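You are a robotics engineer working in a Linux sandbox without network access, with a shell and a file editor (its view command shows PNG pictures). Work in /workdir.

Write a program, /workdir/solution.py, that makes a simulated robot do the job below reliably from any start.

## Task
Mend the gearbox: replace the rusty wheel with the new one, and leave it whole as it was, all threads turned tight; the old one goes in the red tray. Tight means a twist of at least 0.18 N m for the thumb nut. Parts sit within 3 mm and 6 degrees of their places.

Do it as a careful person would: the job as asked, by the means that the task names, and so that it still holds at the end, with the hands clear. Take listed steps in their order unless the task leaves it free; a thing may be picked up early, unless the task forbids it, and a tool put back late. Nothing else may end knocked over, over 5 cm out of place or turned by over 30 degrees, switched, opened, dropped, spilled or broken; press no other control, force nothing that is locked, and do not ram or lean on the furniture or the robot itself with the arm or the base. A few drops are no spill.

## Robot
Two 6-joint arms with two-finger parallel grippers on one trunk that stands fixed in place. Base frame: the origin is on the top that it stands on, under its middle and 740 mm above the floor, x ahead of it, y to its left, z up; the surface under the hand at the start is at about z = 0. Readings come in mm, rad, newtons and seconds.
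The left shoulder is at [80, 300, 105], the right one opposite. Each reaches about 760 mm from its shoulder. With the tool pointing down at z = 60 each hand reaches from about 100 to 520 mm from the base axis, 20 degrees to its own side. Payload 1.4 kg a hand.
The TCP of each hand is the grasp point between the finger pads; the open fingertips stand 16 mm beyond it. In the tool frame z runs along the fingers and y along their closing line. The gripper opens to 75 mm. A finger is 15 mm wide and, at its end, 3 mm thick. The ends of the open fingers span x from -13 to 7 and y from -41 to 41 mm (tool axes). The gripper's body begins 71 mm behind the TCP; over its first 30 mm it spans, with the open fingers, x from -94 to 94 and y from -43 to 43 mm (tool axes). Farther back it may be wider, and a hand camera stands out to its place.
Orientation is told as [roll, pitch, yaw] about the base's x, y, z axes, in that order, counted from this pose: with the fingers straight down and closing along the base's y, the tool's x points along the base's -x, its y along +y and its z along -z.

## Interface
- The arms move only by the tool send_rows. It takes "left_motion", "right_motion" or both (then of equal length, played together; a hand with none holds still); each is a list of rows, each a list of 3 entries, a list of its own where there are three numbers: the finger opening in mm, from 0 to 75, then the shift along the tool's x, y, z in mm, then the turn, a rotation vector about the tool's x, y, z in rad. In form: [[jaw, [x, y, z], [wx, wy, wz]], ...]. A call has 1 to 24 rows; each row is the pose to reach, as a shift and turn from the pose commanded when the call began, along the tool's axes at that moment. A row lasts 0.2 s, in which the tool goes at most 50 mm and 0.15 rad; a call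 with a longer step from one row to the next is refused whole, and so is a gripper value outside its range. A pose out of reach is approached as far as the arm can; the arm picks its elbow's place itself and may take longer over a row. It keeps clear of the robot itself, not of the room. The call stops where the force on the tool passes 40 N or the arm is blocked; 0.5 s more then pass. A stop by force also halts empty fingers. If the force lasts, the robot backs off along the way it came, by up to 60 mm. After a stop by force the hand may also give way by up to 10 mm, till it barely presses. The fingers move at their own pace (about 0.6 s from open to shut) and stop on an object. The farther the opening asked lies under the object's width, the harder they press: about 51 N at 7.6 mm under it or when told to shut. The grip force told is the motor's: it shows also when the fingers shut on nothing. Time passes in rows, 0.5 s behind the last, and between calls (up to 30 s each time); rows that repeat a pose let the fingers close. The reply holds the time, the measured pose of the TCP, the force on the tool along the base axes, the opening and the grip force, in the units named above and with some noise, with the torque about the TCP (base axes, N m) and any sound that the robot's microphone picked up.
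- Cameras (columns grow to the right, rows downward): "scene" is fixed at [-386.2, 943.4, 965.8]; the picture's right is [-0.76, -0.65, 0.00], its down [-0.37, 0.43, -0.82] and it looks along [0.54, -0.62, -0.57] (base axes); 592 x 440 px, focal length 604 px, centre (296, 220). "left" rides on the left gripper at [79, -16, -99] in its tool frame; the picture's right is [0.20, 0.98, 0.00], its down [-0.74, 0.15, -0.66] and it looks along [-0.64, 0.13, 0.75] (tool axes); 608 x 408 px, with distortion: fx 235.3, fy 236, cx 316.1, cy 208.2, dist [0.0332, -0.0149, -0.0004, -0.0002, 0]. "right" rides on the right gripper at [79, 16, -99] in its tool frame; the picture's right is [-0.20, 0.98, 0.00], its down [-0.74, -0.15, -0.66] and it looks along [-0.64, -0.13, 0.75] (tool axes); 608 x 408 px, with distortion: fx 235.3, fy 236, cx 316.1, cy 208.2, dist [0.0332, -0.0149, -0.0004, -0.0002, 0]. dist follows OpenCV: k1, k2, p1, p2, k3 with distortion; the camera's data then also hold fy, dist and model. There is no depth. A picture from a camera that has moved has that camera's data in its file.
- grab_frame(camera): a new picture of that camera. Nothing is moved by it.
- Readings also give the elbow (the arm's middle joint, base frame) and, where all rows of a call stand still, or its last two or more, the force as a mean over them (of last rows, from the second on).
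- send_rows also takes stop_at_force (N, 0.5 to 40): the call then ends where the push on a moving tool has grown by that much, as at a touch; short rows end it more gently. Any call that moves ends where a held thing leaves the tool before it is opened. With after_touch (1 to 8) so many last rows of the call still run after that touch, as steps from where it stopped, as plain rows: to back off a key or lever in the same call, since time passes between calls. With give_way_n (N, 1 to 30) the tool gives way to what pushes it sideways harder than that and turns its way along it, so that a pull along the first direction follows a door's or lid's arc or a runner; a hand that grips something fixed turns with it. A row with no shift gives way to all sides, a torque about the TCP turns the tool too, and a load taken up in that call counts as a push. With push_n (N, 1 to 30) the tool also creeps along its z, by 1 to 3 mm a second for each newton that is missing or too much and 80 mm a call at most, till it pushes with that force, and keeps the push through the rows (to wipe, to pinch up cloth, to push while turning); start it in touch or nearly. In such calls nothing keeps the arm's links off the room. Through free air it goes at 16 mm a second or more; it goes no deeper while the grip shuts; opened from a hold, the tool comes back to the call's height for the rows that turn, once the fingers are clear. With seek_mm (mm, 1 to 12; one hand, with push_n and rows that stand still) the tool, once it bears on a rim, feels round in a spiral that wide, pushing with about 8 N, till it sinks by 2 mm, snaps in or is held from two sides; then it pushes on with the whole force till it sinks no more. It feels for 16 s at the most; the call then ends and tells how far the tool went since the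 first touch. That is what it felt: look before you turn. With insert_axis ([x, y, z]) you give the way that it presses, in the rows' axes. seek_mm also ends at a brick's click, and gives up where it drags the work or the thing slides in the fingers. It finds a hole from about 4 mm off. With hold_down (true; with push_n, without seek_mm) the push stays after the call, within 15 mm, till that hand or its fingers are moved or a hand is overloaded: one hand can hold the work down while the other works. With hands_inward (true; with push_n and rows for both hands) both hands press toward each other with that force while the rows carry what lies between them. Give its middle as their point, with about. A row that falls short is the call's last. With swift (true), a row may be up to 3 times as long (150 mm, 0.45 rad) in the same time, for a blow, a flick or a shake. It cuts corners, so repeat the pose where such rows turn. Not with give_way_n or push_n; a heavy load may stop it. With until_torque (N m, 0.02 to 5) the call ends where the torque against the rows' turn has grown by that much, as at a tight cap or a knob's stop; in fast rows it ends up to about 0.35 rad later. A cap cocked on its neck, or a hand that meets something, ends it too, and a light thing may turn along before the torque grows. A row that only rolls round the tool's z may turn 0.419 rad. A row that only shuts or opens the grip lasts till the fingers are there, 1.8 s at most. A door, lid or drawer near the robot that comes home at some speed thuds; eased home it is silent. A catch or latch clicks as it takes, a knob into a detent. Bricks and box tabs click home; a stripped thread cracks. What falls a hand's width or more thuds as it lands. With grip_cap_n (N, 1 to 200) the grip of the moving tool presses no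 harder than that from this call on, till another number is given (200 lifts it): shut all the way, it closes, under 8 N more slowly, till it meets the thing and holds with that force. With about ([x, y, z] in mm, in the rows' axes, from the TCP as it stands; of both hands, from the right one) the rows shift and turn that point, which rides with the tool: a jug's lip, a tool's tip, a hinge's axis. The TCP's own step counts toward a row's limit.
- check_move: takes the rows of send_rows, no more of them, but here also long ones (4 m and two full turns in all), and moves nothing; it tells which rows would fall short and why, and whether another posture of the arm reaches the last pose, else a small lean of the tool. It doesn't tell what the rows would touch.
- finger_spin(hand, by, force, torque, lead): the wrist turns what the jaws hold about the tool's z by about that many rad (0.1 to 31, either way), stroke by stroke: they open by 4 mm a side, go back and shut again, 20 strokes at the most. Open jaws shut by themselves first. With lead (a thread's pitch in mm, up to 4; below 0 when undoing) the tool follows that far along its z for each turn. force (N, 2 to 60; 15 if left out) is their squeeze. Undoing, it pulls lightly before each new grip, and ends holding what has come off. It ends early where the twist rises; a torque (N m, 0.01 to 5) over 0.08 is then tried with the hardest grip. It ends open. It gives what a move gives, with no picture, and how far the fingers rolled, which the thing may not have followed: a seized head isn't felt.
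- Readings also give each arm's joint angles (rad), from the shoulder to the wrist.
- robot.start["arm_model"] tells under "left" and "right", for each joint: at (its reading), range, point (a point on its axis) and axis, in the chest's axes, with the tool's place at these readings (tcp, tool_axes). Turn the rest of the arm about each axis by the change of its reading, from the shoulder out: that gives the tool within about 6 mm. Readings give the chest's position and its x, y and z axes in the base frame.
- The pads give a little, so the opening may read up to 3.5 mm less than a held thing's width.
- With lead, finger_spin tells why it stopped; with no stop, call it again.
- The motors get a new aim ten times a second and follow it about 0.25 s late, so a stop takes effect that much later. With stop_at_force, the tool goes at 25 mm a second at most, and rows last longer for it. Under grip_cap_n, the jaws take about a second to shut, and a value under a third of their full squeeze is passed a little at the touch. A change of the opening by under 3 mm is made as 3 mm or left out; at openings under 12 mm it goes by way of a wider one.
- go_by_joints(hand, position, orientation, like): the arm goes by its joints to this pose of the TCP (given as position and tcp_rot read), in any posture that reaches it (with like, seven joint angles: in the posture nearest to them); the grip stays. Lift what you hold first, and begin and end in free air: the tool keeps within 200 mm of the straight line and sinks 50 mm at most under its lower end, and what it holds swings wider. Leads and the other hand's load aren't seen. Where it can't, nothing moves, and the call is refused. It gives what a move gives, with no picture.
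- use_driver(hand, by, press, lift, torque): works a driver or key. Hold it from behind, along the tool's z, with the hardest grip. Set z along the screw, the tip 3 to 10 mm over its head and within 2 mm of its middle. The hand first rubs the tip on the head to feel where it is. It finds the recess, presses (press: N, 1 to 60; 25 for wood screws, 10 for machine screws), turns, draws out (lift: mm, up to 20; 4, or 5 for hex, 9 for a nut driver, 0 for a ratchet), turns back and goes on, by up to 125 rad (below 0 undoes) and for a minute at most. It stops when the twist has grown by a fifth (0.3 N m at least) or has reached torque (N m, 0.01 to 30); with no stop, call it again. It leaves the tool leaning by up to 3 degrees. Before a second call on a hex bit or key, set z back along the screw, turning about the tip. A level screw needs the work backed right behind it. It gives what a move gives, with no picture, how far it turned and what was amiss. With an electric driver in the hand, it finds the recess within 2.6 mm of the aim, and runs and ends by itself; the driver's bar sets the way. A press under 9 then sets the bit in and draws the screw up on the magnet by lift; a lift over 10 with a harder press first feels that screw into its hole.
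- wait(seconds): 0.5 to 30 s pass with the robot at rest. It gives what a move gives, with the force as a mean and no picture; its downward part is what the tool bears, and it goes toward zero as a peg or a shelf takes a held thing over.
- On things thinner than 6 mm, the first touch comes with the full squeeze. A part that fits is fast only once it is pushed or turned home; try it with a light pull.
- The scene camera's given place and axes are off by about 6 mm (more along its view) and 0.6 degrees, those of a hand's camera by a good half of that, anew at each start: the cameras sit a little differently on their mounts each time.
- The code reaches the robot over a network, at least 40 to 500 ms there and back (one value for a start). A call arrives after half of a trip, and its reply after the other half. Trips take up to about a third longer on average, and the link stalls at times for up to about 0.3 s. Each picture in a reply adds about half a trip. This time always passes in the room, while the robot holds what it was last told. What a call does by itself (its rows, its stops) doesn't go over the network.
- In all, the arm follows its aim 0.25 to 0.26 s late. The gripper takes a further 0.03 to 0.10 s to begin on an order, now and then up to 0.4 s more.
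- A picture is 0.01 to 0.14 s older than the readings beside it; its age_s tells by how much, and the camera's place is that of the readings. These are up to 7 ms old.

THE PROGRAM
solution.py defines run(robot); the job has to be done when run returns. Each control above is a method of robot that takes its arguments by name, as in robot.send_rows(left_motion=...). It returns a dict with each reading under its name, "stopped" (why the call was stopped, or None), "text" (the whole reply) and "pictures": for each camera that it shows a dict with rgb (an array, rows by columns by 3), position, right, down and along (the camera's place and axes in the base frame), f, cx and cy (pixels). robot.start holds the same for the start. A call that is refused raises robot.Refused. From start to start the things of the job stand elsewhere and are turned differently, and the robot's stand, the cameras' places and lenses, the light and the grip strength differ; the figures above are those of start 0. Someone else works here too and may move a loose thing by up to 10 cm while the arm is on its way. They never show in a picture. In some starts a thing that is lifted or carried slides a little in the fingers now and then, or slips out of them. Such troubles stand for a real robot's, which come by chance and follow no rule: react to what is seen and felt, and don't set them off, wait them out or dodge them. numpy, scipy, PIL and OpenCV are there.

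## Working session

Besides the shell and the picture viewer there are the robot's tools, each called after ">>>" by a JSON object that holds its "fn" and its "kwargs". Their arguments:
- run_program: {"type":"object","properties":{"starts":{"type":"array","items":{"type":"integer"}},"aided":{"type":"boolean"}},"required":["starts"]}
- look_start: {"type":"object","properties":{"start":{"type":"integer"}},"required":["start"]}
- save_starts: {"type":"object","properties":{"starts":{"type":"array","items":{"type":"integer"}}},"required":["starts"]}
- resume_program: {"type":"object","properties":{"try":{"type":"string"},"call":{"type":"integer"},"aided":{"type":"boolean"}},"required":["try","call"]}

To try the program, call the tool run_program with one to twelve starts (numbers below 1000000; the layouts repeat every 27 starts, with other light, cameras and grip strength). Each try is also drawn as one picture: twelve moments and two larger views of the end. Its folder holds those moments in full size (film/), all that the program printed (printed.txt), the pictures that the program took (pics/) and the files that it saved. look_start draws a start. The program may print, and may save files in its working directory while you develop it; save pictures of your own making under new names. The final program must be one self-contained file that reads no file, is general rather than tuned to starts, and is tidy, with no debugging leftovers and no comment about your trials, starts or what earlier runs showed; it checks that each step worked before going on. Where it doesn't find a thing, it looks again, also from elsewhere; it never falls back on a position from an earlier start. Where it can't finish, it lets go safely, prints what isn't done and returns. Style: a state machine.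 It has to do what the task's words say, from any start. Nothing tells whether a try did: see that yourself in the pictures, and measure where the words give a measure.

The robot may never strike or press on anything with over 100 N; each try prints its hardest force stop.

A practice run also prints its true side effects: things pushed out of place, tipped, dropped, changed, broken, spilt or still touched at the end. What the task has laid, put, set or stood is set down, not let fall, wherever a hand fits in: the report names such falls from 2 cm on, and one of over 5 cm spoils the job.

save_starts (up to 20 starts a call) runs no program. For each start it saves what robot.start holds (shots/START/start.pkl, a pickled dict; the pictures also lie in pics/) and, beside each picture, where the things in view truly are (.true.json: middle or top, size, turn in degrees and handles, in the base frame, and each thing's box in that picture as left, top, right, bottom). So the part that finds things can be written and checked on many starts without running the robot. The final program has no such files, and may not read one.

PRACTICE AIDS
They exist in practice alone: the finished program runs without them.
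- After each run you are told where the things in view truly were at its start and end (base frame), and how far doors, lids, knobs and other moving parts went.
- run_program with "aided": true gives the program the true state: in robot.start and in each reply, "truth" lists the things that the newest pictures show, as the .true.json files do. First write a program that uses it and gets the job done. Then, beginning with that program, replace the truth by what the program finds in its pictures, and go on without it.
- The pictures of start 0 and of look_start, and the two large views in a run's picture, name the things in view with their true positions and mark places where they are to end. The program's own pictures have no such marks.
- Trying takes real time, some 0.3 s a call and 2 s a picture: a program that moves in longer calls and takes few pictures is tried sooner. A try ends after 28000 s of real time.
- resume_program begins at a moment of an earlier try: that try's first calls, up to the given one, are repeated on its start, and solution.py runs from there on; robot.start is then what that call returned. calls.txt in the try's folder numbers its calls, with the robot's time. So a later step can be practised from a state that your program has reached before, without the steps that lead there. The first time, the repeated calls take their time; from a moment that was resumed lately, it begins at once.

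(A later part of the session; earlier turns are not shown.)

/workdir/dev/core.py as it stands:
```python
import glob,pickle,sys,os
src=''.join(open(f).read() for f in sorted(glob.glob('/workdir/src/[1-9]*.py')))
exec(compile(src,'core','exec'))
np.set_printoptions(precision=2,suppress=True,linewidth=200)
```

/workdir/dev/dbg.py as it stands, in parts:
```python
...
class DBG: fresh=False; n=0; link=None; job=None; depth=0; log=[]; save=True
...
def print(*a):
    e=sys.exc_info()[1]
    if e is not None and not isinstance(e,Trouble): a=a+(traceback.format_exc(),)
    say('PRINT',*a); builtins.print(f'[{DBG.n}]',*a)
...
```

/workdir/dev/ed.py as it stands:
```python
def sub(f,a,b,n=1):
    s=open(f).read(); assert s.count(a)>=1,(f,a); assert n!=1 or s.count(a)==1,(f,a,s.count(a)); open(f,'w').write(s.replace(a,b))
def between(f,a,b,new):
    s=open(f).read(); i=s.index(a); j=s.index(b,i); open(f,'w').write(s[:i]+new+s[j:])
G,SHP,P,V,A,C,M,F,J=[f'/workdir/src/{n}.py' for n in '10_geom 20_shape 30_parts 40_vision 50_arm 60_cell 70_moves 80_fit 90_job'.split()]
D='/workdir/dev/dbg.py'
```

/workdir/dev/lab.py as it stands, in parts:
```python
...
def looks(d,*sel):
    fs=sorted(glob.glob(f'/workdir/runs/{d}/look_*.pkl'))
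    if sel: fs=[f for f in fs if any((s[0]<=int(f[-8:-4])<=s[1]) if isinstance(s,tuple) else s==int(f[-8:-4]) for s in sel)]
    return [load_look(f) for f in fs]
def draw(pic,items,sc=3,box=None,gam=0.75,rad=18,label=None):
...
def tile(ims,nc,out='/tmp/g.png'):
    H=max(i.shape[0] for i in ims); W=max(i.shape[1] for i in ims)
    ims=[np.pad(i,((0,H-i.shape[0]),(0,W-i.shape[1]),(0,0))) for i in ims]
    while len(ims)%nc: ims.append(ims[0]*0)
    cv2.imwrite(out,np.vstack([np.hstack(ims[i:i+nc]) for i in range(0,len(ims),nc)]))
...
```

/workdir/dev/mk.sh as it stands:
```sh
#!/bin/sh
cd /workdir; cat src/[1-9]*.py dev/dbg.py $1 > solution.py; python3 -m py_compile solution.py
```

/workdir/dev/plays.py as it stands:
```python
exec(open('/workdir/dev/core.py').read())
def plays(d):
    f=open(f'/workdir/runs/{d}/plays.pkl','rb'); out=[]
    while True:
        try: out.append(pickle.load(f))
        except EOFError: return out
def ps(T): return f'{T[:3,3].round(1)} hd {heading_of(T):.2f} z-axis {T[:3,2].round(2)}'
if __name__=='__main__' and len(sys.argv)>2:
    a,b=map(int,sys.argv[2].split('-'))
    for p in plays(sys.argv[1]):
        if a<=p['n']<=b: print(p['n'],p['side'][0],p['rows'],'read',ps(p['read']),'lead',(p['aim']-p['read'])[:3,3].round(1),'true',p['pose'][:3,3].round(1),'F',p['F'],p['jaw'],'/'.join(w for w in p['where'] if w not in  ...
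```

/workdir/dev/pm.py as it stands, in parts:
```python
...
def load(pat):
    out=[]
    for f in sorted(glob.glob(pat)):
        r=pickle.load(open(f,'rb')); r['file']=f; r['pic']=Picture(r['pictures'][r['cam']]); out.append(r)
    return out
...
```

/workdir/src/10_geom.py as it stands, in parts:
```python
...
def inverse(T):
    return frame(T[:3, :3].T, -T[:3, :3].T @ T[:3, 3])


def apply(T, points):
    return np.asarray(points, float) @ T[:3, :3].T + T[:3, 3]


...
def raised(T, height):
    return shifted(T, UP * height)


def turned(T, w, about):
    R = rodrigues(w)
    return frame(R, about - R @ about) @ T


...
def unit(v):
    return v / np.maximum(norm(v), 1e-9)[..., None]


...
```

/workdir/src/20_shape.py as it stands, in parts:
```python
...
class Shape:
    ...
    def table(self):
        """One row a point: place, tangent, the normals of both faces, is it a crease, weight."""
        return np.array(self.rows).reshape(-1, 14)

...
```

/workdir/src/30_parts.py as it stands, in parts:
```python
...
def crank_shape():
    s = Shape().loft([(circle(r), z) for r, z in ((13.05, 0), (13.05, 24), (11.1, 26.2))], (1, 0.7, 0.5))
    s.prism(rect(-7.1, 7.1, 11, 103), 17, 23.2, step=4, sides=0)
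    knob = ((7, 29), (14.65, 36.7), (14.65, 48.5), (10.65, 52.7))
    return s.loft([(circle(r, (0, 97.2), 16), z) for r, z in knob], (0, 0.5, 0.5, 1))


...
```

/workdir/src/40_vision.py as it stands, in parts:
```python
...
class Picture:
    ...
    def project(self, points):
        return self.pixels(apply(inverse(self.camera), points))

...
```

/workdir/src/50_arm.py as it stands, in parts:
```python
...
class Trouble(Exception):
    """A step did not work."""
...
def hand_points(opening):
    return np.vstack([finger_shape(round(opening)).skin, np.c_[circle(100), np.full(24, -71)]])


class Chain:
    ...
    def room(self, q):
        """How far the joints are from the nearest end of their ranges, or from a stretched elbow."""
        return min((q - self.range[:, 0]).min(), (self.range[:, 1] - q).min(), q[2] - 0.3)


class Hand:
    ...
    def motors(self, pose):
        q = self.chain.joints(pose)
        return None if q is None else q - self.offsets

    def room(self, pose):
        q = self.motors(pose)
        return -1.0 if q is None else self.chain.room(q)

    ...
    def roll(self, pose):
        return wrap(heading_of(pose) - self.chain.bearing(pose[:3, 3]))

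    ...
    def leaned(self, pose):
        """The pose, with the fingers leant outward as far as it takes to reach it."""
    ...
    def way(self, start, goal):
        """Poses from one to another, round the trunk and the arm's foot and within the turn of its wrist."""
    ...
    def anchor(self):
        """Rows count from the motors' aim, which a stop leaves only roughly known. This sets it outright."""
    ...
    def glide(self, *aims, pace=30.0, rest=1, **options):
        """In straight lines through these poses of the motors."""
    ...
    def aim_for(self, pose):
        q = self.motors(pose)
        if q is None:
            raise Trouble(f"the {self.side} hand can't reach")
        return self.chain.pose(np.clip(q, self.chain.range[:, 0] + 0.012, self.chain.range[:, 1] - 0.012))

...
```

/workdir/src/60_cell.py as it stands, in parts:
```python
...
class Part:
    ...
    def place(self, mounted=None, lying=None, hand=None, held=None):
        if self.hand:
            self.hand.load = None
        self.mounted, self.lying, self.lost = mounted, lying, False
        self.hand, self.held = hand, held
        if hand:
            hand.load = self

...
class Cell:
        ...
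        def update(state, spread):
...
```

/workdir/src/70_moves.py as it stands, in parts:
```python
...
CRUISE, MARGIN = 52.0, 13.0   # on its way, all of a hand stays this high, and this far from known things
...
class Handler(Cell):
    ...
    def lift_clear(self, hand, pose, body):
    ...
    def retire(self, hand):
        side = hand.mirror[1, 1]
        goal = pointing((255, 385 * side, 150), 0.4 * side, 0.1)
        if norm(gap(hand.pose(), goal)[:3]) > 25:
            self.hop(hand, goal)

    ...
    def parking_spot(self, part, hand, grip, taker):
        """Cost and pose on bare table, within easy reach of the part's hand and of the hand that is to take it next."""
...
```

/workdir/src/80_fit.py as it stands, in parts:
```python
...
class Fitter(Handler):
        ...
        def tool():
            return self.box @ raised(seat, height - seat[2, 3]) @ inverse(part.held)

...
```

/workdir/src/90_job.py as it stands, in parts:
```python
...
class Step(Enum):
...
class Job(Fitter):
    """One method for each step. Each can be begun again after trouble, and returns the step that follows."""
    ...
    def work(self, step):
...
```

>>> {"fn": "run_program", "kwargs": {"starts": [133,6,4,128]}}

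```text
start 133: the program ran to its end; ended at 1510 s after 759 calls; force stops 0; side effects: none; picture: runs/041_start133/film.png
truly, at the start (base frame, mm): gearbox housing middle [240.0, -8.0, 29.0], turned -55.0 degrees; new wheel middle [438.0, 228.0, 17.0], turned 68.0 degrees; gear cover middle [203.0, -34.0, 53.0], turned -55.0 degrees; thumb nut middle [167.0, 31.0, 55.0], turned -55.0 degrees; thumb nut middle [252.0, -90.0, 55.0], turned -55.0 degrees; crank middle [263.0, -19.0, 76.0], turned -40.0 degrees; rusty wheel middle [198.0, -12.0, 45.0], turned -55.0 degrees; scrap top [361.0, -288.0, 4.0], turned -83.0 degrees; red tray middle [361.0, -288.0, 16.0], turned -83.0 degrees; green parts tray middle [340.0, 310.0, 6.0], turned -78.0 degrees; opener leaflet middle [591.0, 415.0, 133.0], turned -92.0 degrees; yellow t-shirt middle [568.0, 17.0, 38.0], its own corners (two of the hem, then the upper outer ends) [[653.0, 6.0, 2.0], [563.0, -10.0, 2.0], [550.0, 117.0, 1.0], [625.0, -58.0, 2.0]], the middle of its top edge [479.0, 77.0, 1.0], 17% lying open
truly, at the end (base frame, mm): gearbox housing middle [241.0, -8.0, 29.0], turned -55.0 degrees; brass gear middle [222.0, -46.0, 46.0], turned -39.0 degrees; new wheel middle [198.0, -12.0, 45.0], turned 155.0 degrees; gear cover middle [204.0, -33.0, 53.0], turned -55.0 degrees; thumb nut middle [168.0, 32.0, 55.0], turned 66.0 degrees; thumb nut middle [252.0, -90.0, 55.0], turned -19.0 degrees; crank middle [263.0, -18.0, 76.0], turned -39.0 degrees; rusty wheel middle [357.0, -296.0, 21.0], turned -90.0 degrees; scrap top [360.0, -288.0, 4.0], turned -83.0 degrees; green parts tray middle [340.0, 310.0, 6.0], turned -78.0 degrees; red tray middle [360.0, -288.0, 16.0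], turned -83.0 degrees; opener leaflet middle [591.0, 415.0, 133.0], turned -92.0 degrees
PLAN ['crank+', 'rusty-', 'crank-']
[49] Trouble with 'take off the crank': the crank has slipped out.
[74] Trouble with 'take off the crank': the crank has slipped out.
[316] Trouble with 'put the rusty wheel in the red tray': the rusty wheel has slipped out.
[653] Trouble with 'put the crank back': the crank has slipped out.
[759] The gearbox is mended.
[759] END 1510.0

start 6: the program ran to its end; ended at 1545 s after 784 calls; force stops 0; side effects: none; picture: runs/041_start6/film.png
truly, at the start (base frame, mm): gearbox housing middle [292.0, -25.0, 29.0], turned -104.0 degrees; new wheel middle [444.0, 206.0, 17.0], turned 35.0 degrees; gear cover middle [248.0, -13.0, 53.0], turned -104.0 degrees; thumb nut middle [274.0, 56.0, 55.0], turned -104.0 degrees; thumb nut middle [237.0, -87.0, 55.0], turned -104.0 degrees; crank middle [298.0, -49.0, 76.0], turned -89.0 degrees; rusty wheel middle [261.0, 5.0, 45.0], turned -104.0 degrees; scrap top [431.0, -283.0, 4.0], turned -117.0 degrees; red tray middle [431.0, -283.0, 16.0], turned -117.0 degrees; green parts tray middle [340.0, 260.0, 6.0], turned -90.0 degrees; opener leaflet middle [612.0, 356.0, 133.0], turned -91.0 degrees; yellow t-shirt middle [568.0, -33.0, 38.0], its own corners (two of the hem, then the upper outer ends) [[653.0, -44.0, 2.0], [563.0, -60.0, 2.0], [550.0, 67.0, 1.0], [625.0, -108.0, 2.0]], the middle of its top edge [479.0, 27.0, 1.0], 17% lying open
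truly, at the end (base frame, mm): gearbox housing middle [292.0, -25.0, 29.0], turned -104.0 degrees; brass gear middle [251.0, -36.0, 46.0], turned -89.0 degrees; new wheel middle [261.0, 5.0, 45.0], turned 16.0 degrees; gear cover middle [248.0, -13.0, 53.0], turned -104.0 degrees; thumb nut middle [274.0, 56.0, 55.0], turned -112.0 degrees; thumb nut middle [238.0, -87.0, 55.0], turned -112.0 degrees; crank middle [299.0, -49.0, 76.0], turned -90.0 degrees; rusty wheel middle [433.0, -290.0, 21.0], turned -30.0 degrees; scrap top [431.0, -283.0, 4.0], turned -117.0 degrees; green parts tray middle [340.0, 260.0, 6.0], turned -90.0 degrees; red tray middle [431.0, -283.0, 16.0], turned -117.0 degrees; opener leaflet middle [612.0, 356.0, 133.0], turned -91.0 degrees
PLAN ['new+', 'nut+', 'crank-']
[49] Trouble with 'take off the crank': the crank has slipped out.
[336] Trouble with 'put in the new wheel': the new wheel has slipped out.
[524] Trouble with 'turn the thumb nuts on tight': the thumb nut has slipped out.
[784] The gearbox is mended.
[784] END 1544.6

start 4: the program ran to its end; ended at 1416 s after 728 calls; force stops 0; side effects: none; picture: runs/041_start4/film.png
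truly, at the start (base frame, mm): gearbox housing middle [284.0, 46.0, 29.0], turned -111.0 degrees; new wheel middle [433.0, 267.0, 17.0], turned -7.0 degrees; gear cover middle [241.0, 62.0, 53.0], turned -111.0 degrees; thumb nut middle [275.0, 129.0, 55.0], turned -111.0 degrees; thumb nut middle [223.0, -10.0, 55.0], turned -111.0 degrees; crank middle [288.0, 21.0, 76.0], turned -96.0 degrees; rusty wheel middle [256.0, 79.0, 45.0], turned -111.0 degrees; scrap top [396.0, -238.0, 4.0], turned -97.0 degrees; red tray middle [396.0, -238.0, 16.0], turned -97.0 degrees; green parts tray middle [357.0, 387.0, 6.0], turned -87.0 degrees; opener leaflet middle [595.0, 402.0, 133.0], turned -91.0 degrees; yellow t-shirt middle [568.0, 67.0, 38.0], its own corners (two of the hem, then the upper outer ends) [[653.0, 56.0, 2.0], [563.0, 40.0, 2.0], [550.0, 167.0, 1.0], [625.0, -8.0, 2.0]], the middle of its top edge [479.0, 127.0, 1.0], 17% lying open
truly, at the end (base frame, mm): gearbox housing middle [284.0, 46.0, 29.0], turned -111.0 degrees; brass gear middle [241.0, 40.0, 46.0], turned -96.0 degrees; new wheel middle [257.0, 79.0, 45.0], turned 39.0 degrees; gear cover middle [241.0, 62.0, 53.0], turned -111.0 degrees; thumb nut middle [275.0, 129.0, 55.0], turned -65.0 degrees; thumb nut middle [223.0, -10.0, 55.0], turned -165.0 degrees; crank middle [287.0, -18.0, 37.0], turned 41.0 degrees; rusty wheel middle [395.0, -241.0, 21.0], turned 2.0 degrees; scrap top [396.0, -238.0, 4.0], turned -97.0 degrees; green parts tray middle [357.0, 387.0, 6.0], turned -87.0 degrees; red tray middle [396.0, -238.0, 16.0], turned -97.0 degrees; opener leaflet middle [595.0, 402.0, 133.0], turned -91.0 degrees
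PLAN ['cover+', 'nut-', 'crank+']
[128] Trouble with 'take off the thumb nuts': the thumb nut has slipped out.
[377] Trouble with 'put the cover back': the cover has slipped out.
[694] Trouble with 'put the crank back': the crank has slipped out.
[716] Trouble with 'put the crank back': the right hand can't reach.
[716] Trouble with 'put the crank back': the right hand can't reach.
[716] Trouble with 'put the crank back': the right hand can't reach.
[716] Trouble with 'put the crank back': the right hand can't reach.
[716] Trouble with 'put the crank back': the right hand can't reach.
[728] Not done: put the crank back; look the work over.
[728] END 1415.8

start 128: the program ran to its end; ended at 1685 s after 861 calls; force stops 0; side effects: none; picture: runs/041_start128/film.png
truly, at the start (base frame, mm): gearbox housing middle [262.0, -58.0, 29.0], turned -64.0 degrees; new wheel middle [395.0, 263.0, 25.0], turned -124.0 degrees; gear cover middle [221.0, -78.0, 53.0], turned -64.0 degrees; thumb nut middle [196.0, -8.0, 55.0], turned -64.0 degrees; thumb nut middle [261.0, -141.0, 55.0], turned -64.0 degrees; crank middle [283.0, -73.0, 76.0], turned -49.0 degrees; rusty wheel middle [219.0, -56.0, 45.0], turned -64.0 degrees; scrap top [434.0, -319.0, 4.0], turned -65.0 degrees; red tray middle [434.0, -319.0, 16.0], turned -65.0 degrees; green parts tray middle [363.0, 244.0, 6.0], turned -113.0 degrees; opener leaflet middle [587.0, 317.0, 133.0], turned -92.0 degrees; yellow t-shirt middle [568.0, -33.0, 38.0], its own corners (two of the hem, then the upper outer ends) [[653.0, -44.0, 2.0], [563.0, -60.0, 2.0], [550.0, 67.0, 1.0], [625.0, -108.0, 2.0]], the middle of its top edge [479.0, 27.0, 1.0], 17% lying open
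truly, at the end (base frame, mm): gearbox housing middle [262.0, -58.0, 29.0], turned -64.0 degrees; brass gear middle [238.0, -94.0, 46.0], turned -49.0 degrees; new wheel middle [219.0, -56.0, 45.0], turned -66.0 degrees; gear cover middle [221.0, -79.0, 53.0], turned -64.0 degrees; thumb nut middle [196.0, -8.0, 55.0], turned -47.0 degrees; thumb nut middle [261.0, -141.0, 55.0], turned 66.0 degrees; crank middle [282.0, -72.0, 76.0], turned -48.0 degrees; rusty wheel middle [435.0, -309.0, 21.0], turned -178.0 degrees; scrap top [434.0, -319.0, 4.0], turned -65.0 degrees; red tray middle [434.0, -319.0, 16.0], turned -65.0 degrees; green parts tray middle [364.0, 252.0, 6.0], turned -114.0 degrees; opener leaflet middle [587.0, 317.0, 133.0], turned -92.0 degrees
PLAN ['nut+', 'nut+', 'crank+']
[403] Trouble with 'turn the thumb nuts on tight': the thumb nut has slipped out.
[536] Trouble with 'turn the thumb nuts on tight': the thumb nut has slipped out.
[770] Trouble with 'put the crank back': the crank has slipped out.
[861] The gearbox is mended.
[861] END 1685.2
```

```bash
cd /workdir && cp bak/solution_036.py solution.py; awk -F'[][ ]' '$2>=690' runs/041_start4/log.txt | cut -c1-210 | head -70
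```

```text
[690 1324s]   < fit_held crank . <-0.5,0.0,19.6 y89.6 t0.5v> = (<-0.5,0.5,19.6 y89.5 t0.5v>, 0.46) 
[692 1327s]   < draw_up crank 15.44 = True l p=[300.  251.5  37.2] hd=-0.59 tilt=0.21 lead=[1.5 0.7 3.5] F=[2.0, -0.7, -1.3] Mz=-0.02 jaw=25.2 under=18.0
[692 1327s]  > insert crank <21.2,-0.0,49.0 y-0.3 t0.0> 49.00
[692 1327s]   FORCED SLIP crank+ 13 of 14 [244.  46.  95.]
[694 1333s] PRINT Trouble with 'put the crank back': the crank has slipped out.
[695 1334s] > retrieve crank
[697 1337s]  < travel left <243.3,16.7,150.0 y-5.3 t8.6v> 75.00 = None l p=[242.2  16.2 148.3] hd=-0.10 tilt=0.14 lead=[1.1 0.5 1.8] F=[2.4, -0.8, 1.2] Mz=-0.01 jaw=74.8
[698 1337s]  < find_box . = (<254.2,55.9,0.2 y-112.1 t0.8>, 0.58) 
[699 1341s]  < travel left <253.9,47.8,150.0 y-51.2 t8.6v> 75.00 = None l p=[252.8  46.6 148. ] hd=-0.89 tilt=0.14 lead=[1. 1. 2.] F=[1.8, -1.3, 1.2] Mz=0.04 jaw=74.8
[700 1341s]  < find_box . = (<253.4,58.1,0.1 y-111.6 t0.5>, 0.58) 
[701 1345s]  < travel left <283.6,61.9,150.0 y-97.0 t8.6v> 75.00 = None l p=[282.2  62.  149.6] hd=-1.69 tilt=0.15 lead=[ 1.3 -0.   0.5] F=[-1.4, 1.3, -0.5] Mz=0.02 jaw=74.8
[702 1345s]  < find_box . = (<252.6,57.4,0.1 y-112.0 t0.1>, 0.60) 
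[702 1345s]  < best = (<251.7,4.8,73.3 y-125.7 t11.9v>, 0.47) 
[702 1345s]  < is_settled crank = False <251.7,4.8,73.3 y-125.7 t11.9v> askew 2.75
[702 1345s]  > pick crank
[702 1345s]   < rescue_grip crank = (right, <-4.3,-4.9,3.7 y-135.0 t47.6>) 
[705 1386s]   < travel right <218.1,-3.6,106.4 y6.7 t37.9v> 35 = None r p=[216.7  -6.6 105.3] hd=0.12 tilt=0.66 lead=[1.5 2.9 1.1] F=[-0.6, -2.5, -1.2] Mz=0.0 jaw=35.0
[706 1386s]   < find_box . = (<252.9,60.8,1.1 y-112.6 t0.9>, 0.53) 
[706 1386s]   < follow crank right = True <252.0,4.6,73.1 y-125.2 t12.3v>
[709 1388s]   < find_box . = (<254.6,56.2,-0.5 y-112.4 t0.1>, 0.51) 
[709 1388s]   < follow crank right = True <252.1,4.4,73.5 y-125.3 t12.6v>
[712 1390s]   < find_box . = (<253.1,57.6,-0.3 y-112.1 t0.0>, 0.50) 
[712 1390s]   < follow crank right = True <253.2,4.4,72.9 y-125.2 t12.7v>
[712 1390s]   < close_in right crank <-4.3,-4.9,3.7 y-135.0 t47.6> = True r p=[245.1   3.3  70.9] hd=0.12 tilt=0.66 lead=[ 0.9 -0.1 -1.9] F=[-0.4, -1.3, 0.6] Mz=-0.02 jaw=35.0
[713 1392s]   < squeeze right crank = None r p=[245.1   3.3  70.6] hd=0.12 tilt=0.66 lead=[ 1.   0.  -1.6] F=[-0.6, -2.1, 0.6] Mz=-0.03 jaw=24.9
[714 1392s]   < fit_held crank . <-7.9,0.0,3.1 y134.8 t48.2> = (<-8.3,-0.2,2.9 y134.5 t48.2>, 0.38) 
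[716 1396s]   < draw_up crank 98.25 = True r p=[244.3   1.8  98. ] hd=0.12 tilt=0.64 lead=[1.6 1.5 6. ] F=[0.7, -0.8, -2.0] Mz=-0.01 jaw=24.9 under=100.5
[716 1396s]  > park crank
[716 1396s]   < parking_spot crank right <-5.2,-5.7,4.2 y-134.5 t48.2> right = (7.42, <195.0,-120.0,68.2 y78.4 t60.1>) 
[716 1396s] PRINT Trouble with 'put the crank back': the right hand can't reach.
[716 1396s] > retrieve crank
[716 1396s]  > park crank
[716 1396s]   < parking_spot crank right <-5.2,-5.7,4.2 y-134.5 t48.2> right = (7.42, <195.0,-120.0,68.2 y78.4 t60.1>) 
[716 1396s] PRINT Trouble with 'put the crank back': the right hand can't reach.
[716 1396s] > retrieve crank
[716 1396s]  > park crank
[716 1396s]   < parking_spot crank right <-5.2,-5.7,4.2 y-134.5 t48.2> right = (7.42, <195.0,-120.0,68.2 y78.4 t60.1>) 
[716 1396s] PRINT Trouble with 'put the crank back': the right hand can't reach.
[716 1396s] > retrieve crank
[716 1396s]  > park crank
[716 1396s]   < parking_spot crank right <-5.2,-5.7,4.2 y-134.5 t48.2> right = (7.42, <195.0,-120.0,68.2 y78.4 t60.1>) 
[716 1396s] PRINT Trouble with 'put the crank back': the right hand can't reach.
[716 1396s] > retrieve crank
[716 1396s]  > park crank
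[716 1396s]   < parking_spot crank right <-5.2,-5.7,4.2 y-134.5 t48.2> right = (7.42, <195.0,-120.0,68.2 y78.4 t60.1>) 
[716 1396s] PRINT Trouble with 'put the crank back': the right hand can't reach.
[716 1396s] > withdraw
[716 1396s]  > park crank
[716 1396s]   < parking_spot crank right <-5.2,-5.7,4.2 y-134.5 t48.2> right = (7.42, <195.0,-120.0,68.2 y78.4 t60.1>) 
[728 1416s] PRINT Not done: put the crank back; look the work over.
[728 1416s] PRINT END 1415.8
```

```bash
cd /workdir && cat > /tmp/b.py <<'E'
exec(open('/workdir/dev/lab.py').read())
tile([draw(p,[],1) for p in looks('041_start4',(695,730))][:9],3)
E
python3 /tmp/b.py
```

```text
(no output)
```

View /tmp/g.png

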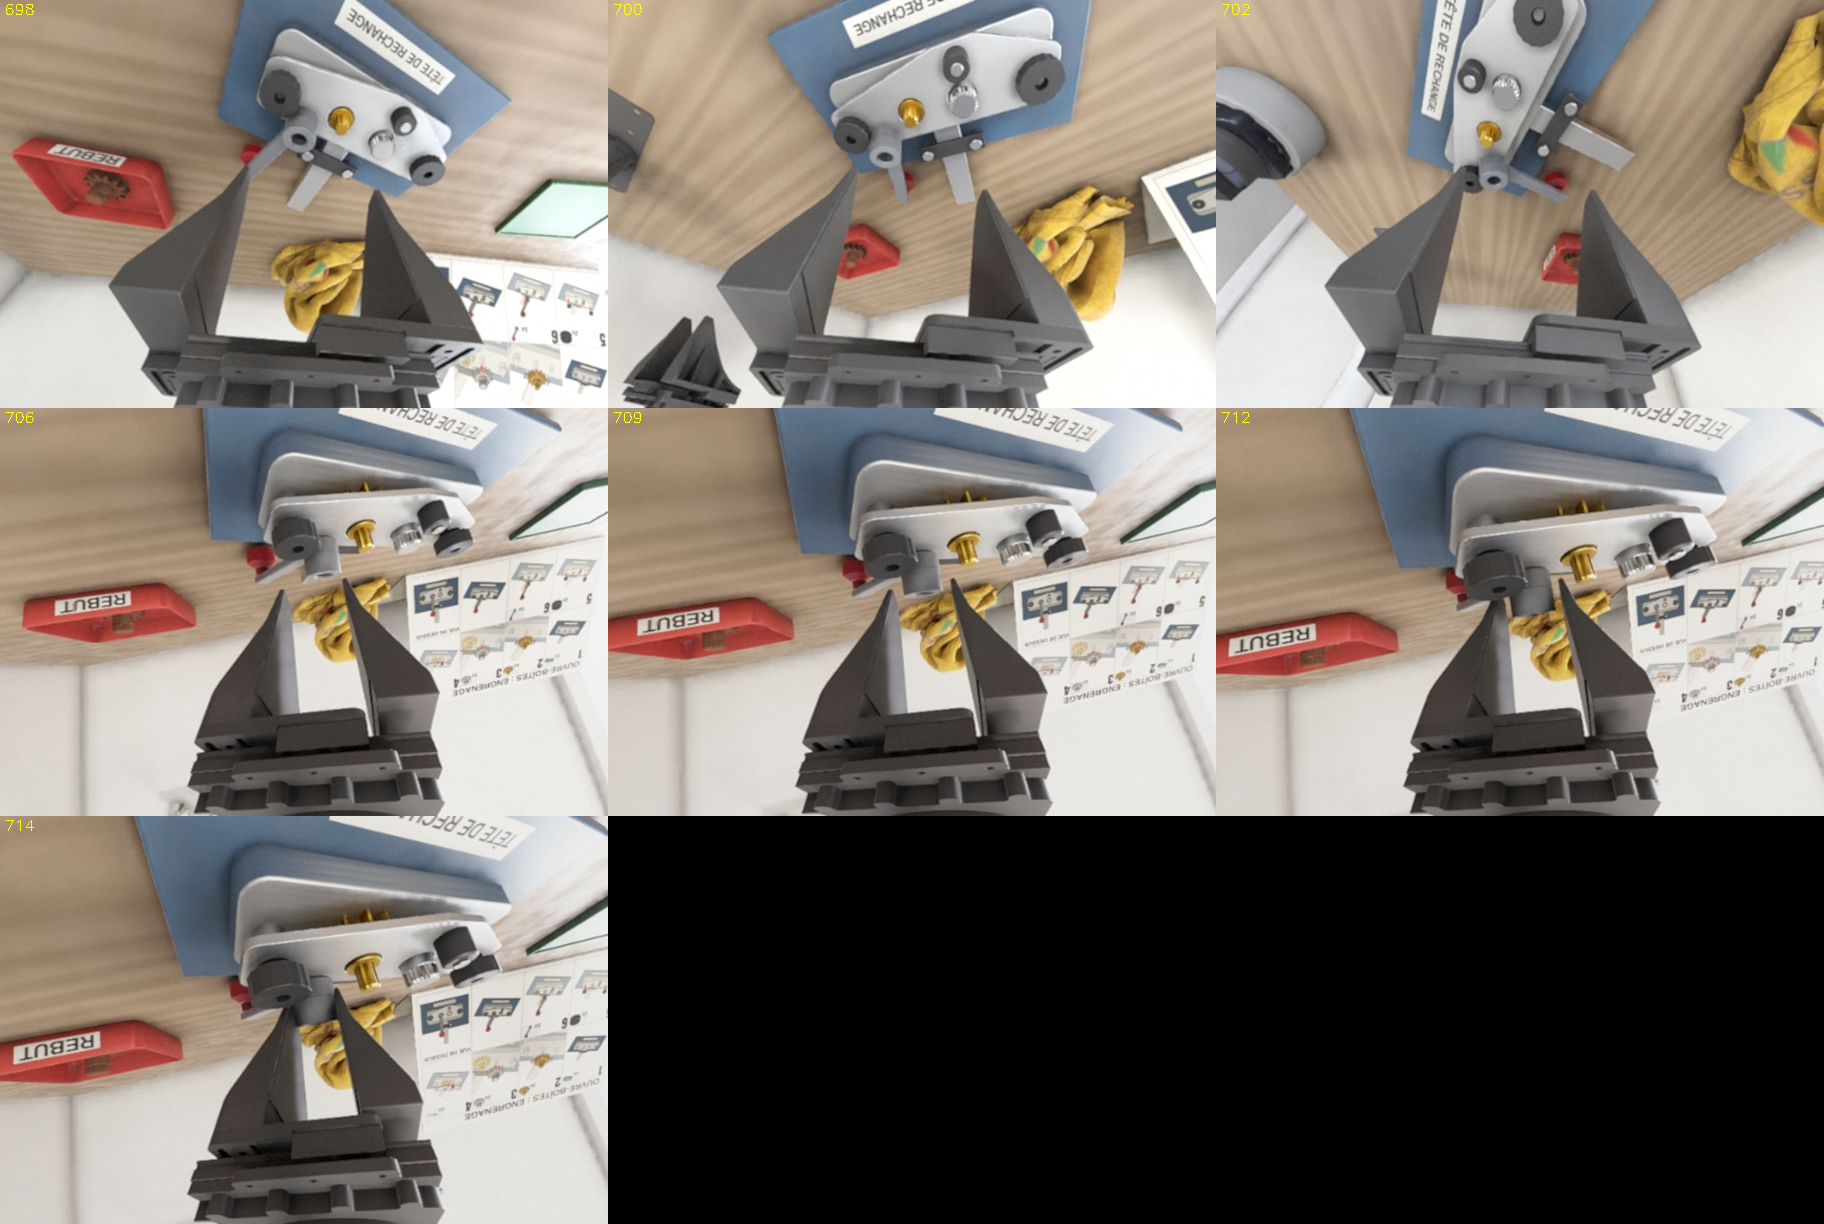

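```bash
cd /workdir && cat > dev/hoptest.py <<'E'
exec(open('/workdir/dev/lab.py').read())
def state_at(d,n):
    class R: start=pickle.load(open(f'/workdir/shots/{int(d.split("start")[1])%27}/start.pkl','rb')); Refused=KeyError
    j=Job(R); p=looks(d,n)[0]; E=p.D['extra']; j.box=E['box']; j.state=E['state']
    j.hands[0].offsets,j.hands[1].offsets=j.state[3:9],j.state[9:]
    j.table.bare=np.unpackbits(E['bare'])[:101*241].reshape(101,241).copy(); j.table.ever=cv2.dilate(j.table.bare,np.ones((3,3)))
    h=j.hands[p.D['side']=='left']; h.at=p.tool; h.pose=lambda:h.at; h.adrift=False; j.link.last[h.side+'_opening']=p.D['opening']
    for q,e in zip(j.parts,E['parts']):
        q.mounted,q.lying,q.lost=e['mounted'],e['lying'],e['lost']
        if e['hand']==h.side: q.place(hand=h,held=e['held'])
    return j,h
if __name__=='__main__':
    j,h=state_at('041_start4',714); part=h.load; part.fallen=True; h.at=raised(h.at,27)
    cost,pose=j.parking_spot(part,h,inverse(part.held),h); goal=raised(pose,CRUISE)@inverse(part.held)
    print(cost,pose[:3,3],'goal',goal[:3,3],goal[:3,2],'roll',h.roll(goal),'room',h.room(goal),h.room(raised(goal,-52)),h.motors(goal)); print(h.chain.range)
    body=np.vstack([hand_points(25),apply(part.held,part.shape.skin)])
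    for T in h.way(h.pose(),goal):
        L=j.lift_clear(h,T,body); print(T[:3,3],T[:3,2],round(h.roll(T),2),round(L[2,3]),round(h.room(T),2),round(h.room(L),2),h.motors(L))
E
python3 dev/hoptest.py
```

```text
7.369808303468165 [ 195.   -120.     68.36] goal [ 194.33 -121.2   128.73] [-0.56  0.77 -0.3 ] roll -1.7140713135808245 room 0.015557330682515635 0.21565962700475505 [0.18 0.36 2.18 1.52 0.5  0.45]
[[-2.58  3.02]
 [-1.54  2.06]
 [ 0.03  3.05]
 [-1.54  1.54]
 [ 0.03  3.11]
 [-2.06  2.06]]
[245.1    3.34  97.62] [ 0.58  0.19 -0.79] -0.91 125 0.88 0.77 [ 1.15 -0.03  1.91  0.76  2.01  0.95]
[236.63 -17.41 102.81] [ 0.33  0.13 -0.94] -1.04 146 0.6 0.43 [1.01 0.04 1.69 1.1  1.75 1.04]
[228.17 -38.17 107.99] [ 0.04  0.14 -0.99] -1.18 159 0.43 0.23 [0.84 0.09 1.59 1.3  1.47 1.06]
[219.71 -58.93 113.18] [-0.23  0.24 -0.94] -1.31 163 0.33 0.13 [0.67 0.11 1.63 1.41 1.2  1.02]
[211.25 -79.69 118.36] [-0.44  0.41 -0.8 ] -1.44 157 0.25 0.1 [0.49 0.13 1.79 1.44 0.94 0.93]
[ 202.79 -100.44  123.55] [-0.55  0.6  -0.58] -1.58 144 0.16 0.08 [0.33 0.19 1.99 1.46 0.7  0.76]
[ 194.33 -121.2   128.73] [-0.56  0.77 -0.3 ] -1.71 129 0.02 0.02 [0.18 0.36 2.18 1.52 0.5  0.45]
```

```bash
cd /workdir && cat > /tmp/e.py <<'E'
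exec(open('/workdir/dev/ed.py').read())
between(A,'    def leaned(self, pose):','    def way(self','''    def leaned(self, pose):
        """The pose, with the fingers leant outward as far as it takes to reach it, or failing that to come close."""
        outward = unit(pose[:2, 3] - self.chain.foot)
        for least, angle in product((0.02, -0.06), np.arange(0, 0.8, 0.05)):
            tried = turned(pose, angle * np.array([outward[1], -outward[0], 0]), pose[:3, 3])
            if self.room(tried) > least:
                return tried
        raise Trouble(f"the {self.side} hand can't reach")

''')
between(M,'    def hop(self, hand, goal, jaw=None):','    def retire(self','''    def route(self, hand, goal, jaw):
        """Aims for the motors that lead straight up, across and straight down; None if one is out of reach."""
        body = hand_points(max(hand.opening, jaw or 0))
        if hand.load:
            body = np.vstack([body, apply(hand.load.held, hand.load.shape.skin)])
        way = [self.lift_clear(hand, pose, body) for pose in hand.way(hand.pose(), goal)]
        heights = np.array([pose[2, 3] for pose in way])
        heights = np.minimum(np.maximum.accumulate(heights), np.maximum.accumulate(heights[::-1])[::-1])
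        way = [raised(pose, z - pose[2, 3]) for pose, z in zip(way, heights)]
        with suppress(Trouble):
            return [hand.aim_for(hand.leaned(pose)) for pose in (way[0], *way, way[-1], goal)]

    def hop(self, hand, goal, jaw=None):
        hand.anchor()
        aims = self.route(hand, goal, jaw)
        if aims is None or not hand.glide(*aims, jaw=jaw):
            hand.shunned.append(goal)
            raise Trouble(f"the {hand.side} hand doesn't get to where it should")

''')
E
python3 /tmp/e.py; ls runs/041_start4/state_*; cat > dev/mid.py <<'E'

# resume in the middle of a step: the state of its start, brought up to date from a look and the plays
MID=('/workdir/runs/041_start4',714,716)
def run(robot):
    import glob
    d,nlook,n=MID
    S=pickle.load(open([f for f in sorted(glob.glob(d+'/state_*.pkl')) if int(f[-8:-4])<=n][-1],'rb')); now=dict(robot.start)
    class Shim:
        start={**S['start'],**now}; Refused=robot.Refused
        def __getattr__(self,k): return getattr(robot,k)
    Shim.start['arm_model']=S['start']['arm_model']
    j=Job(Shim()); DBG.n=n; DBG.start=S['start']; j.__dict__.update(S['job']); j.table.__dict__.update(S['table'])
    for h,e in zip(j.hands,S['hands']): h.__dict__.update(e)
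    j.used_spots=S['used']; j.tight={q for q,t in zip(j.nuts,S['tight']) if t}
    L=pickle.load(open(f'{d}/look_{nlook:04d}.pkl','rb')); E=L['extra']; j.box,j.state,j.spread=E['box'],E['state'],E['spread']
    j.hands[0].offsets,j.hands[1].offsets=j.state[3:9],j.state[9:]
    for q,e in zip(j.parts,E['parts']):
        q.place(mounted=e['mounted'],lying=e['lying'],held=e['held'],hand=next((h for h in j.hands if h.side==e['hand']),None)); q.lost=e['lost']; q.fallen=bool(e['hand'])
    f=open(d+'/plays.pkl','rb')
    try:
        while (P:=pickle.load(f))['n']<=n:
            h=j.hands[P['side']=='left']; h.aim=P['aim']; h.adrift=False; h.jaw=0.0 if h.load else min(75.0,P['jaw'])
    except EOFError: pass
    DBG.job=j; DBG.link=j.link
    try: j.work(Step[S['step']])
    except Exception: print(traceback.format_exc())
    print('END',j.link.last['time'])
E
sh dev/mk.sh dev/mid.py; sed -n 712,720p runs/041_start4/calls.txt
```

```text
runs/041_start4/state_0000.pkl
runs/041_start4/state_0032.pkl
runs/041_start4/state_0054.pkl
runs/041_start4/state_0164.pkl
runs/041_start4/state_0248.pkl
runs/041_start4/state_0274.pkl
runs/041_start4/state_0306.pkl
runs/041_start4/state_0357.pkl
runs/041_start4/state_0418.pkl
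runs/041_start4/state_0462.pkl
runs/041_start4/state_0676.pkl
712 1390.5 s grab_frame
713 1391.9 s send_rows
714 1392.0 s grab_frame
715 1394.1 s send_rows
716 1395.7 s send_rows
717 1399.4 s send_rows
718 1400.5 s send_rows
719 1401.7 s send_rows
720 1402.9 s send_rows
```

>>> {"fn": "resume_program", "kwargs": {"try": "041_start4", "call": 716}}

```text
start 4: the program ran to its end; ended at 1603 s after 151 calls; force stops 0; side effects: none; picture: runs/042_start4/film.png
truly, at the start (base frame, mm): gearbox housing middle [284.0, 46.0, 29.0], turned -111.0 degrees; new wheel middle [433.0, 267.0, 17.0], turned -7.0 degrees; gear cover middle [241.0, 62.0, 53.0], turned -111.0 degrees; thumb nut middle [275.0, 129.0, 55.0], turned -111.0 degrees; thumb nut middle [223.0, -10.0, 55.0], turned -111.0 degrees; crank middle [288.0, 21.0, 76.0], turned -96.0 degrees; rusty wheel middle [256.0, 79.0, 45.0], turned -111.0 degrees; scrap top [396.0, -238.0, 4.0], turned -97.0 degrees; red tray middle [396.0, -238.0, 16.0], turned -97.0 degrees; green parts tray middle [357.0, 387.0, 6.0], turned -87.0 degrees; opener leaflet middle [595.0, 402.0, 133.0], turned -91.0 degrees; yellow t-shirt middle [568.0, 67.0, 38.0], its own corners (two of the hem, then the upper outer ends) [[653.0, 56.0, 2.0], [563.0, 40.0, 2.0], [550.0, 167.0, 1.0], [625.0, -8.0, 2.0]], the middle of its top edge [479.0, 127.0, 1.0], 17% lying open
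truly, at the end (base frame, mm): gearbox housing middle [284.0, 46.0, 29.0], turned -111.0 degrees; brass gear middle [241.0, 40.0, 46.0], turned -96.0 degrees; new wheel middle [257.0, 79.0, 45.0], turned 39.0 degrees; gear cover middle [241.0, 62.0, 53.0], turned -111.0 degrees; thumb nut middle [275.0, 129.0, 55.0], turned -65.0 degrees; thumb nut middle [223.0, -10.0, 55.0], turned -165.0 degrees; crank middle [173.0, -79.0, 18.0], turned -114.0 degrees; rusty wheel middle [424.0, -232.0, 21.0], turned 7.0 degrees; scrap top [424.0, -229.0, 4.0], turned -92.0 degrees; green parts tray middle [357.0, 387.0, 6.0], turned -87.0 degrees; red tray middle [424.0, -229.0, 16.0], turned -92.0 degrees; opener leaflet middle [595.0, 402.0, 133.0], turned -91.0 degrees
[755] Trouble with 'put the crank back': there is no room for the crank.
[795] Trouble with 'put the crank back': there is no room for the crank.
[842] Trouble with 'put the crank back': there is no room for the crank.
[866] Trouble with 'put the crank back': the right hand can't reach.
[866] Trouble with 'put the crank back': the right hand can't reach.
[866] Trouble with 'put the crank back': the right hand can't reach.
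[867] Not done: put the crank back; look the work over.
[867] END 1602.7
```

```bash
cd /workdir && cp bak/solution_036.py solution.py; cut -c1-190 runs/042_start4/log.txt | grep -v "fit_held\|find_box" | head -60; python3 dev/plays.py 042_start4 717-730 | cut -c1-200
```

```text
[716 1396s] > retrieve crank
[716 1396s]  > park crank
[716 1396s]   < parking_spot crank right <-5.3,-5.4,3.8 y-134.8 t48.2> right = (7.47, <195.0,-120.0,68.4 y78.4 t60.1>) 
[717 1402s]   < travel right <194.3,-121.2,128.7 y-45.2 t72.3v> = None r p=[ 193.9 -121.8  125.8] hd=-0.77 tilt=1.24 lead=[0.4 0.5 2.7] F=[-0.8, 0.5, -0.2] Mz=-0.01 jaw=24.9
[718 1402s]   < watch_load crank . = None grip at [ 1.11 -0.37 11.06] axis [ 0.74 -0.  ] yaw 135.4
[719 1404s]   !! send_rows: the right forearm leant on something, up to 21 N
[720 1405s]   !! send_rows: the right forearm leant on something, up to 25 N
[720 1405s]   < set_down crank <195.0,-120.0,68.4 y78.4 t60.1> = False 
[720 1405s]   < parking_spot crank right <-5.0,-5.5,4.3 y-134.7 t48.1> right = (7.52, <195.0,-120.0,68.2 y78.4 t60.1>) 
[721 1408s]   !! send_rows: the right forearm leant on something, up to 25 N
[721 1408s]   < travel right <194.3,-120.6,128.8 y-45.6 t72.4v> = None r p=[ 194.4 -121.   125.4] hd=-0.78 tilt=1.25 lead=[-0.1  0.3  3.2] F=[1.1, 0.4, -0.9] Mz=0.02 jaw=24.9
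[722 1408s]   < watch_load crank . = None grip at [ 1.09 -0.44 11.  ] axis [ 0.74 -0.  ] yaw 135.4
[723 1409s]   !! send_rows: the right forearm leant on something, up to 22 N
[724 1411s]   !! send_rows: the right forearm leant on something, up to 26 N
[725 1412s]   !! send_rows: the right forearm leant on something, up to 28 N
[725 1412s]   < set_down crank <195.0,-120.0,68.2 y78.4 t60.1> = False 
[725 1412s]   < parking_spot crank right <-5.0,-5.6,4.3 y-134.8 t48.1> right = (7.52, <195.0,-120.0,68.2 y78.4 t60.1>) 
[726 1414s]   !! send_rows: the right forearm leant on something, up to 28 N
[726 1414s]   < travel right <194.3,-120.6,128.8 y-45.6 t72.3v> = None r p=[ 194.2 -121.   125. ] hd=-0.78 tilt=1.26 lead=[0.1 0.3 3.8] F=[0.8, 0.1, -1.0] Mz=0.02 jaw=24.9
[727 1414s]   < watch_load crank . = None grip at [ 1.09 -0.47 10.97] axis [ 0.74 -0.  ] yaw 135.3
[728 1416s]   !! send_rows: the right forearm leant on something, up to 22 N
[729 1418s]   !! send_rows: the right forearm leant on something, up to 26 N
[730 1419s]   !! send_rows: the right forearm leant on something, up to 28 N
[730 1419s]   < set_down crank <195.0,-120.0,68.2 y78.4 t60.1> = False 
[730 1419s]   < parking_spot crank right <-4.9,-5.6,4.4 y-134.8 t48.1> right = (7.51, <195.0,-120.0,68.2 y78.4 t60.1>) 
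[731 1422s]   !! send_rows: the right forearm leant on something, up to 27 N
[731 1422s]   < travel right <194.3,-120.5,128.8 y-45.5 t72.3v> = None r p=[ 193.5 -121.5  125.4] hd=-0.78 tilt=1.25 lead=[0.8 0.9 3.5] F=[0.5, 0.1, -1.2] Mz=0.0 jaw=24.9
[732 1422s]   < watch_load crank . = None grip at [ 1.13 -0.49 10.95] axis [ 0.75 -0.  ] yaw 135.3
[733 1424s]   !! send_rows: the right forearm leant on something, up to 20 N
[734 1425s]   !! send_rows: the right forearm leant on something, up to 24 N
[734 1425s]   < set_down crank <195.0,-120.0,68.2 y78.4 t60.1> = False 
[734 1425s]   < parking_spot crank right <-4.9,-5.6,4.4 y-134.7 t48.2> right = (7.52, <195.0,-120.0,68.2 y78.4 t60.1>) 
[735 1428s]   !! send_rows: the right forearm leant on something, up to 24 N
[735 1428s]   < travel right <194.3,-120.5,128.8 y-45.6 t72.3v> = None r p=[ 193.1 -121.8  125.6] hd=-0.78 tilt=1.25 lead=[1.2 1.2 3.2] F=[2.0, 0.2, -1.3] Mz=0.02 jaw=24.9
[736 1428s]   < watch_load crank . = None grip at [ 1.13 -0.51 10.92] axis [ 0.75 -0.  ] yaw 135.3
[737 1430s]   !! send_rows: the right forearm leant on something, up to 19 N
[738 1431s]   !! send_rows: the right forearm leant on something, up to 25 N
[738 1431s]   < set_down crank <195.0,-120.0,68.2 y78.4 t60.1> = False 
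[738 1431s]   < parking_spot crank right <-4.9,-5.6,4.4 y-134.7 t48.2> right = (7.51, <195.0,-120.0,68.2 y78.4 t60.1>) 
[739 1433s]   !! send_rows: the right forearm leant on something, up to 23 N
[739 1433s]   < travel right <194.3,-120.5,128.8 y-45.6 t72.3v> = None r p=[ 193.8 -121.4  125.3] hd=-0.77 tilt=1.25 lead=[0.5 0.8 3.5] F=[-0.9, 0.2, -0.1] Mz=0.01 jaw=24.9
[740 1433s]   < watch_load crank . = None grip at [ 1.15 -0.47 10.82] axis [ 0.75 -0.  ] yaw 135.3
[741 1435s]   !! send_rows: the right forearm leant on something, up to 19 N
[742 1437s]   !! send_rows: the right forearm leant on something, up to 25 N
[743 1438s]   !! send_rows: the right forearm leant on something, up to 27 N
[744 1439s]   !! send_rows: the right forearm leant on something, up to 31 N | hardest press of base, trunk or arm so far: 31 N
[744 1439s]   < set_down crank <195.0,-120.0,68.2 y78.4 t60.1> = False 
[744 1439s]   < parking_spot crank right <-4.8,-5.5,4.4 y-134.6 t48.2> right = (7.51, <195.0,-120.0,68.3 y78.4 t60.1>) 
[745 1442s]   !! send_rows: the right forearm leant on something, up to 28 N | hardest press of base, trunk or arm so far: 31 N
[745 1442s]   < travel right <194.3,-120.4,128.8 y-45.6 t72.2v> = None r p=[ 195.  -121.   124.9] hd=-0.78 tilt=1.25 lead=[-0.8  0.5  3.9] F=[0.7, 0.4, 0.0] Mz=-0.03 jaw=24.9
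[746 1442s]   < watch_load crank . = None grip at [ 1.2  -0.46 10.72] axis [ 0.75 -0.  ] yaw 135.3
[747 1444s]   !! send_rows: the right forearm leant on something, up to 19 N | hardest press of base, trunk or arm so far: 31 N
[748 1445s]   !! send_rows: the right forearm leant on something, up to 24 N | hardest press of base, trunk or arm so far: 31 N
[749 1446s]   !! send_rows: the right forearm leant on something, up to 27 N | hardest press of base, trunk or arm so far: 31 N
[750 1447s]   !! send_rows: the right forearm leant on something, up to 31 N | hardest press of base, trunk or arm so far: 31 N
[750 1447s]   < set_down crank <195.0,-120.0,68.3 y78.4 t60.1> = False 
[750 1447s]   < parking_spot crank right <-4.8,-5.4,4.5 y-134.6 t48.3> right = (7.51, <195.0,-120.0,68.3 y78.4 t60.1>) 
[751 1450s]   !! send_rows: the right forearm leant on something, up to 29 N | hardest press of base, trunk or arm so far: 31 N
[751 1450s]   < travel right <194.2,-120.3,128.7 y-45.6 t72.2v> = None r p=[ 194.8 -120.9  125.5] hd=-0.78 tilt=1.25 lead=[-0.6  0.5  3.2] F=[1.5, -0.9, -1.5] Mz=-0.01 jaw=24.9
[752 1450s]   < watch_load crank . = None grip at [ 1.23 -0.47 10.64] axis [ 0.75 -0.  ] yaw 135.3
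717 r 23 read [ 197.4 -118.   130.2] hd -0.81 z-axis [-0.53  0.79 -0.32] lead [0.4 0.5 2.7] true [ 193.9 -121.8  125.8] F [-0.8, 0.5, -0.2] 24.9 park/travel/hop
719 r 5 read [ 197.9 -117.   108.2] hd -0.82 z-axis [-0.54  0.79 -0.31] lead [  0.4   0.2 -19.9] true [ 194.1 -120.9  104. ] F [-4.8, 2.1, 11.7] 24.9 park/set_down/move
720 r 4 read [ 198.6 -117.1  107.3] hd -0.82 z-axis [-0.54  0.79 -0.3 ] lead [ -0.2   0.3 -26. ] true [ 194.9 -120.9  103.1] F [-4.2, 1.1, 14.4] 24.9 set_down/touch_down/shift
721 r 7 read [ 197.9 -117.2  129.7] hd -0.82 z-axis [-0.53  0.79 -0.3 ] lead [-0.1  0.3  3.2] true [ 194.4 -121.   125.4] F [1.1, 0.4, -0.9] 24.9 park/travel/hop
723 r 5 read [ 197.6 -117.3  108.8] hd -0.82 z-axis [-0.53  0.79 -0.3 ] lead [  0.8   0.6 -20.7] true [ 193.7 -121.1  104.6] F [-4.5, 1.5, 11.5] 24.9 park/set_down/move
724 r 4 read [ 197.8 -116.8  107.3] hd -0.83 z-axis [-0.54  0.79 -0.3 ] lead [  0.7   0.1 -26.1] true [ 194.  -120.7  103.1] F [-4.2, 0.0, 13.1] 24.9 set_down/touch_down/shift
725 r 3 read [ 198.6 -116.4  107.2] hd -0.83 z-axis [-0.54  0.79 -0.3 ] lead [ -0.1  -0.3 -30. ] true [ 194.8 -120.2  103. ] F [-2.2, 0.0, 15.2] 24.9 set_down/touch_down/shift
726 r 7 read [ 197.7 -117.2  129.2] hd -0.82 z-axis [-0.54  0.79 -0.3 ] lead [0.1 0.3 3.8] true [ 194.2 -121.   125. ] F [0.8, 0.1, -1.0] 24.9 park/travel/hop
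728 r 5 read [ 197.4 -117.   108.6] hd -0.82 z-axis [-0.54  0.79 -0.3 ] lead [  1.    0.3 -20.5] true [ 193.6 -120.9  104.3] F [-6.0, 1.5, 10.7] 24.9 park/set_down/move
729 r 4 read [ 198.3 -117.2  107.2] hd -0.83 z-axis [-0.53  0.79 -0.3 ] lead [  0.2   0.5 -26. ] true [ 194.5 -121.   103. ] F [-4.8, 1.1, 12.8] 24.9 set_down/touch_down/shift
730 r 3 read [ 198.4 -117.   106.2] hd -0.83 z-axis [-0.54  0.79 -0.3 ] lead [  0.1   0.3 -29. ] true [ 194.6 -120.9  102. ] F [-4.2, 1.4, 14.9] 24.9 set_down/touch_down/shift
```

```bash
cd /workdir && cat > /tmp/b.py <<'E'
exec(open('/workdir/dev/lab.py').read())
L=looks('042_start4'); ims=[]
for p in L[:3]+L[8:10]+L[-1:]:
    e=p.D['extra']['parts'][0]; T=p.tool@e['held'] if e['hand'] else e['lying']
    ims.append(draw(p,[(p.project(apply(T,crank_shape().table[::2,:3])),(0,255,0))],1,rad=8))
tile(ims,3)
E
python3 /tmp/b.py
```

```text
(no output)
```

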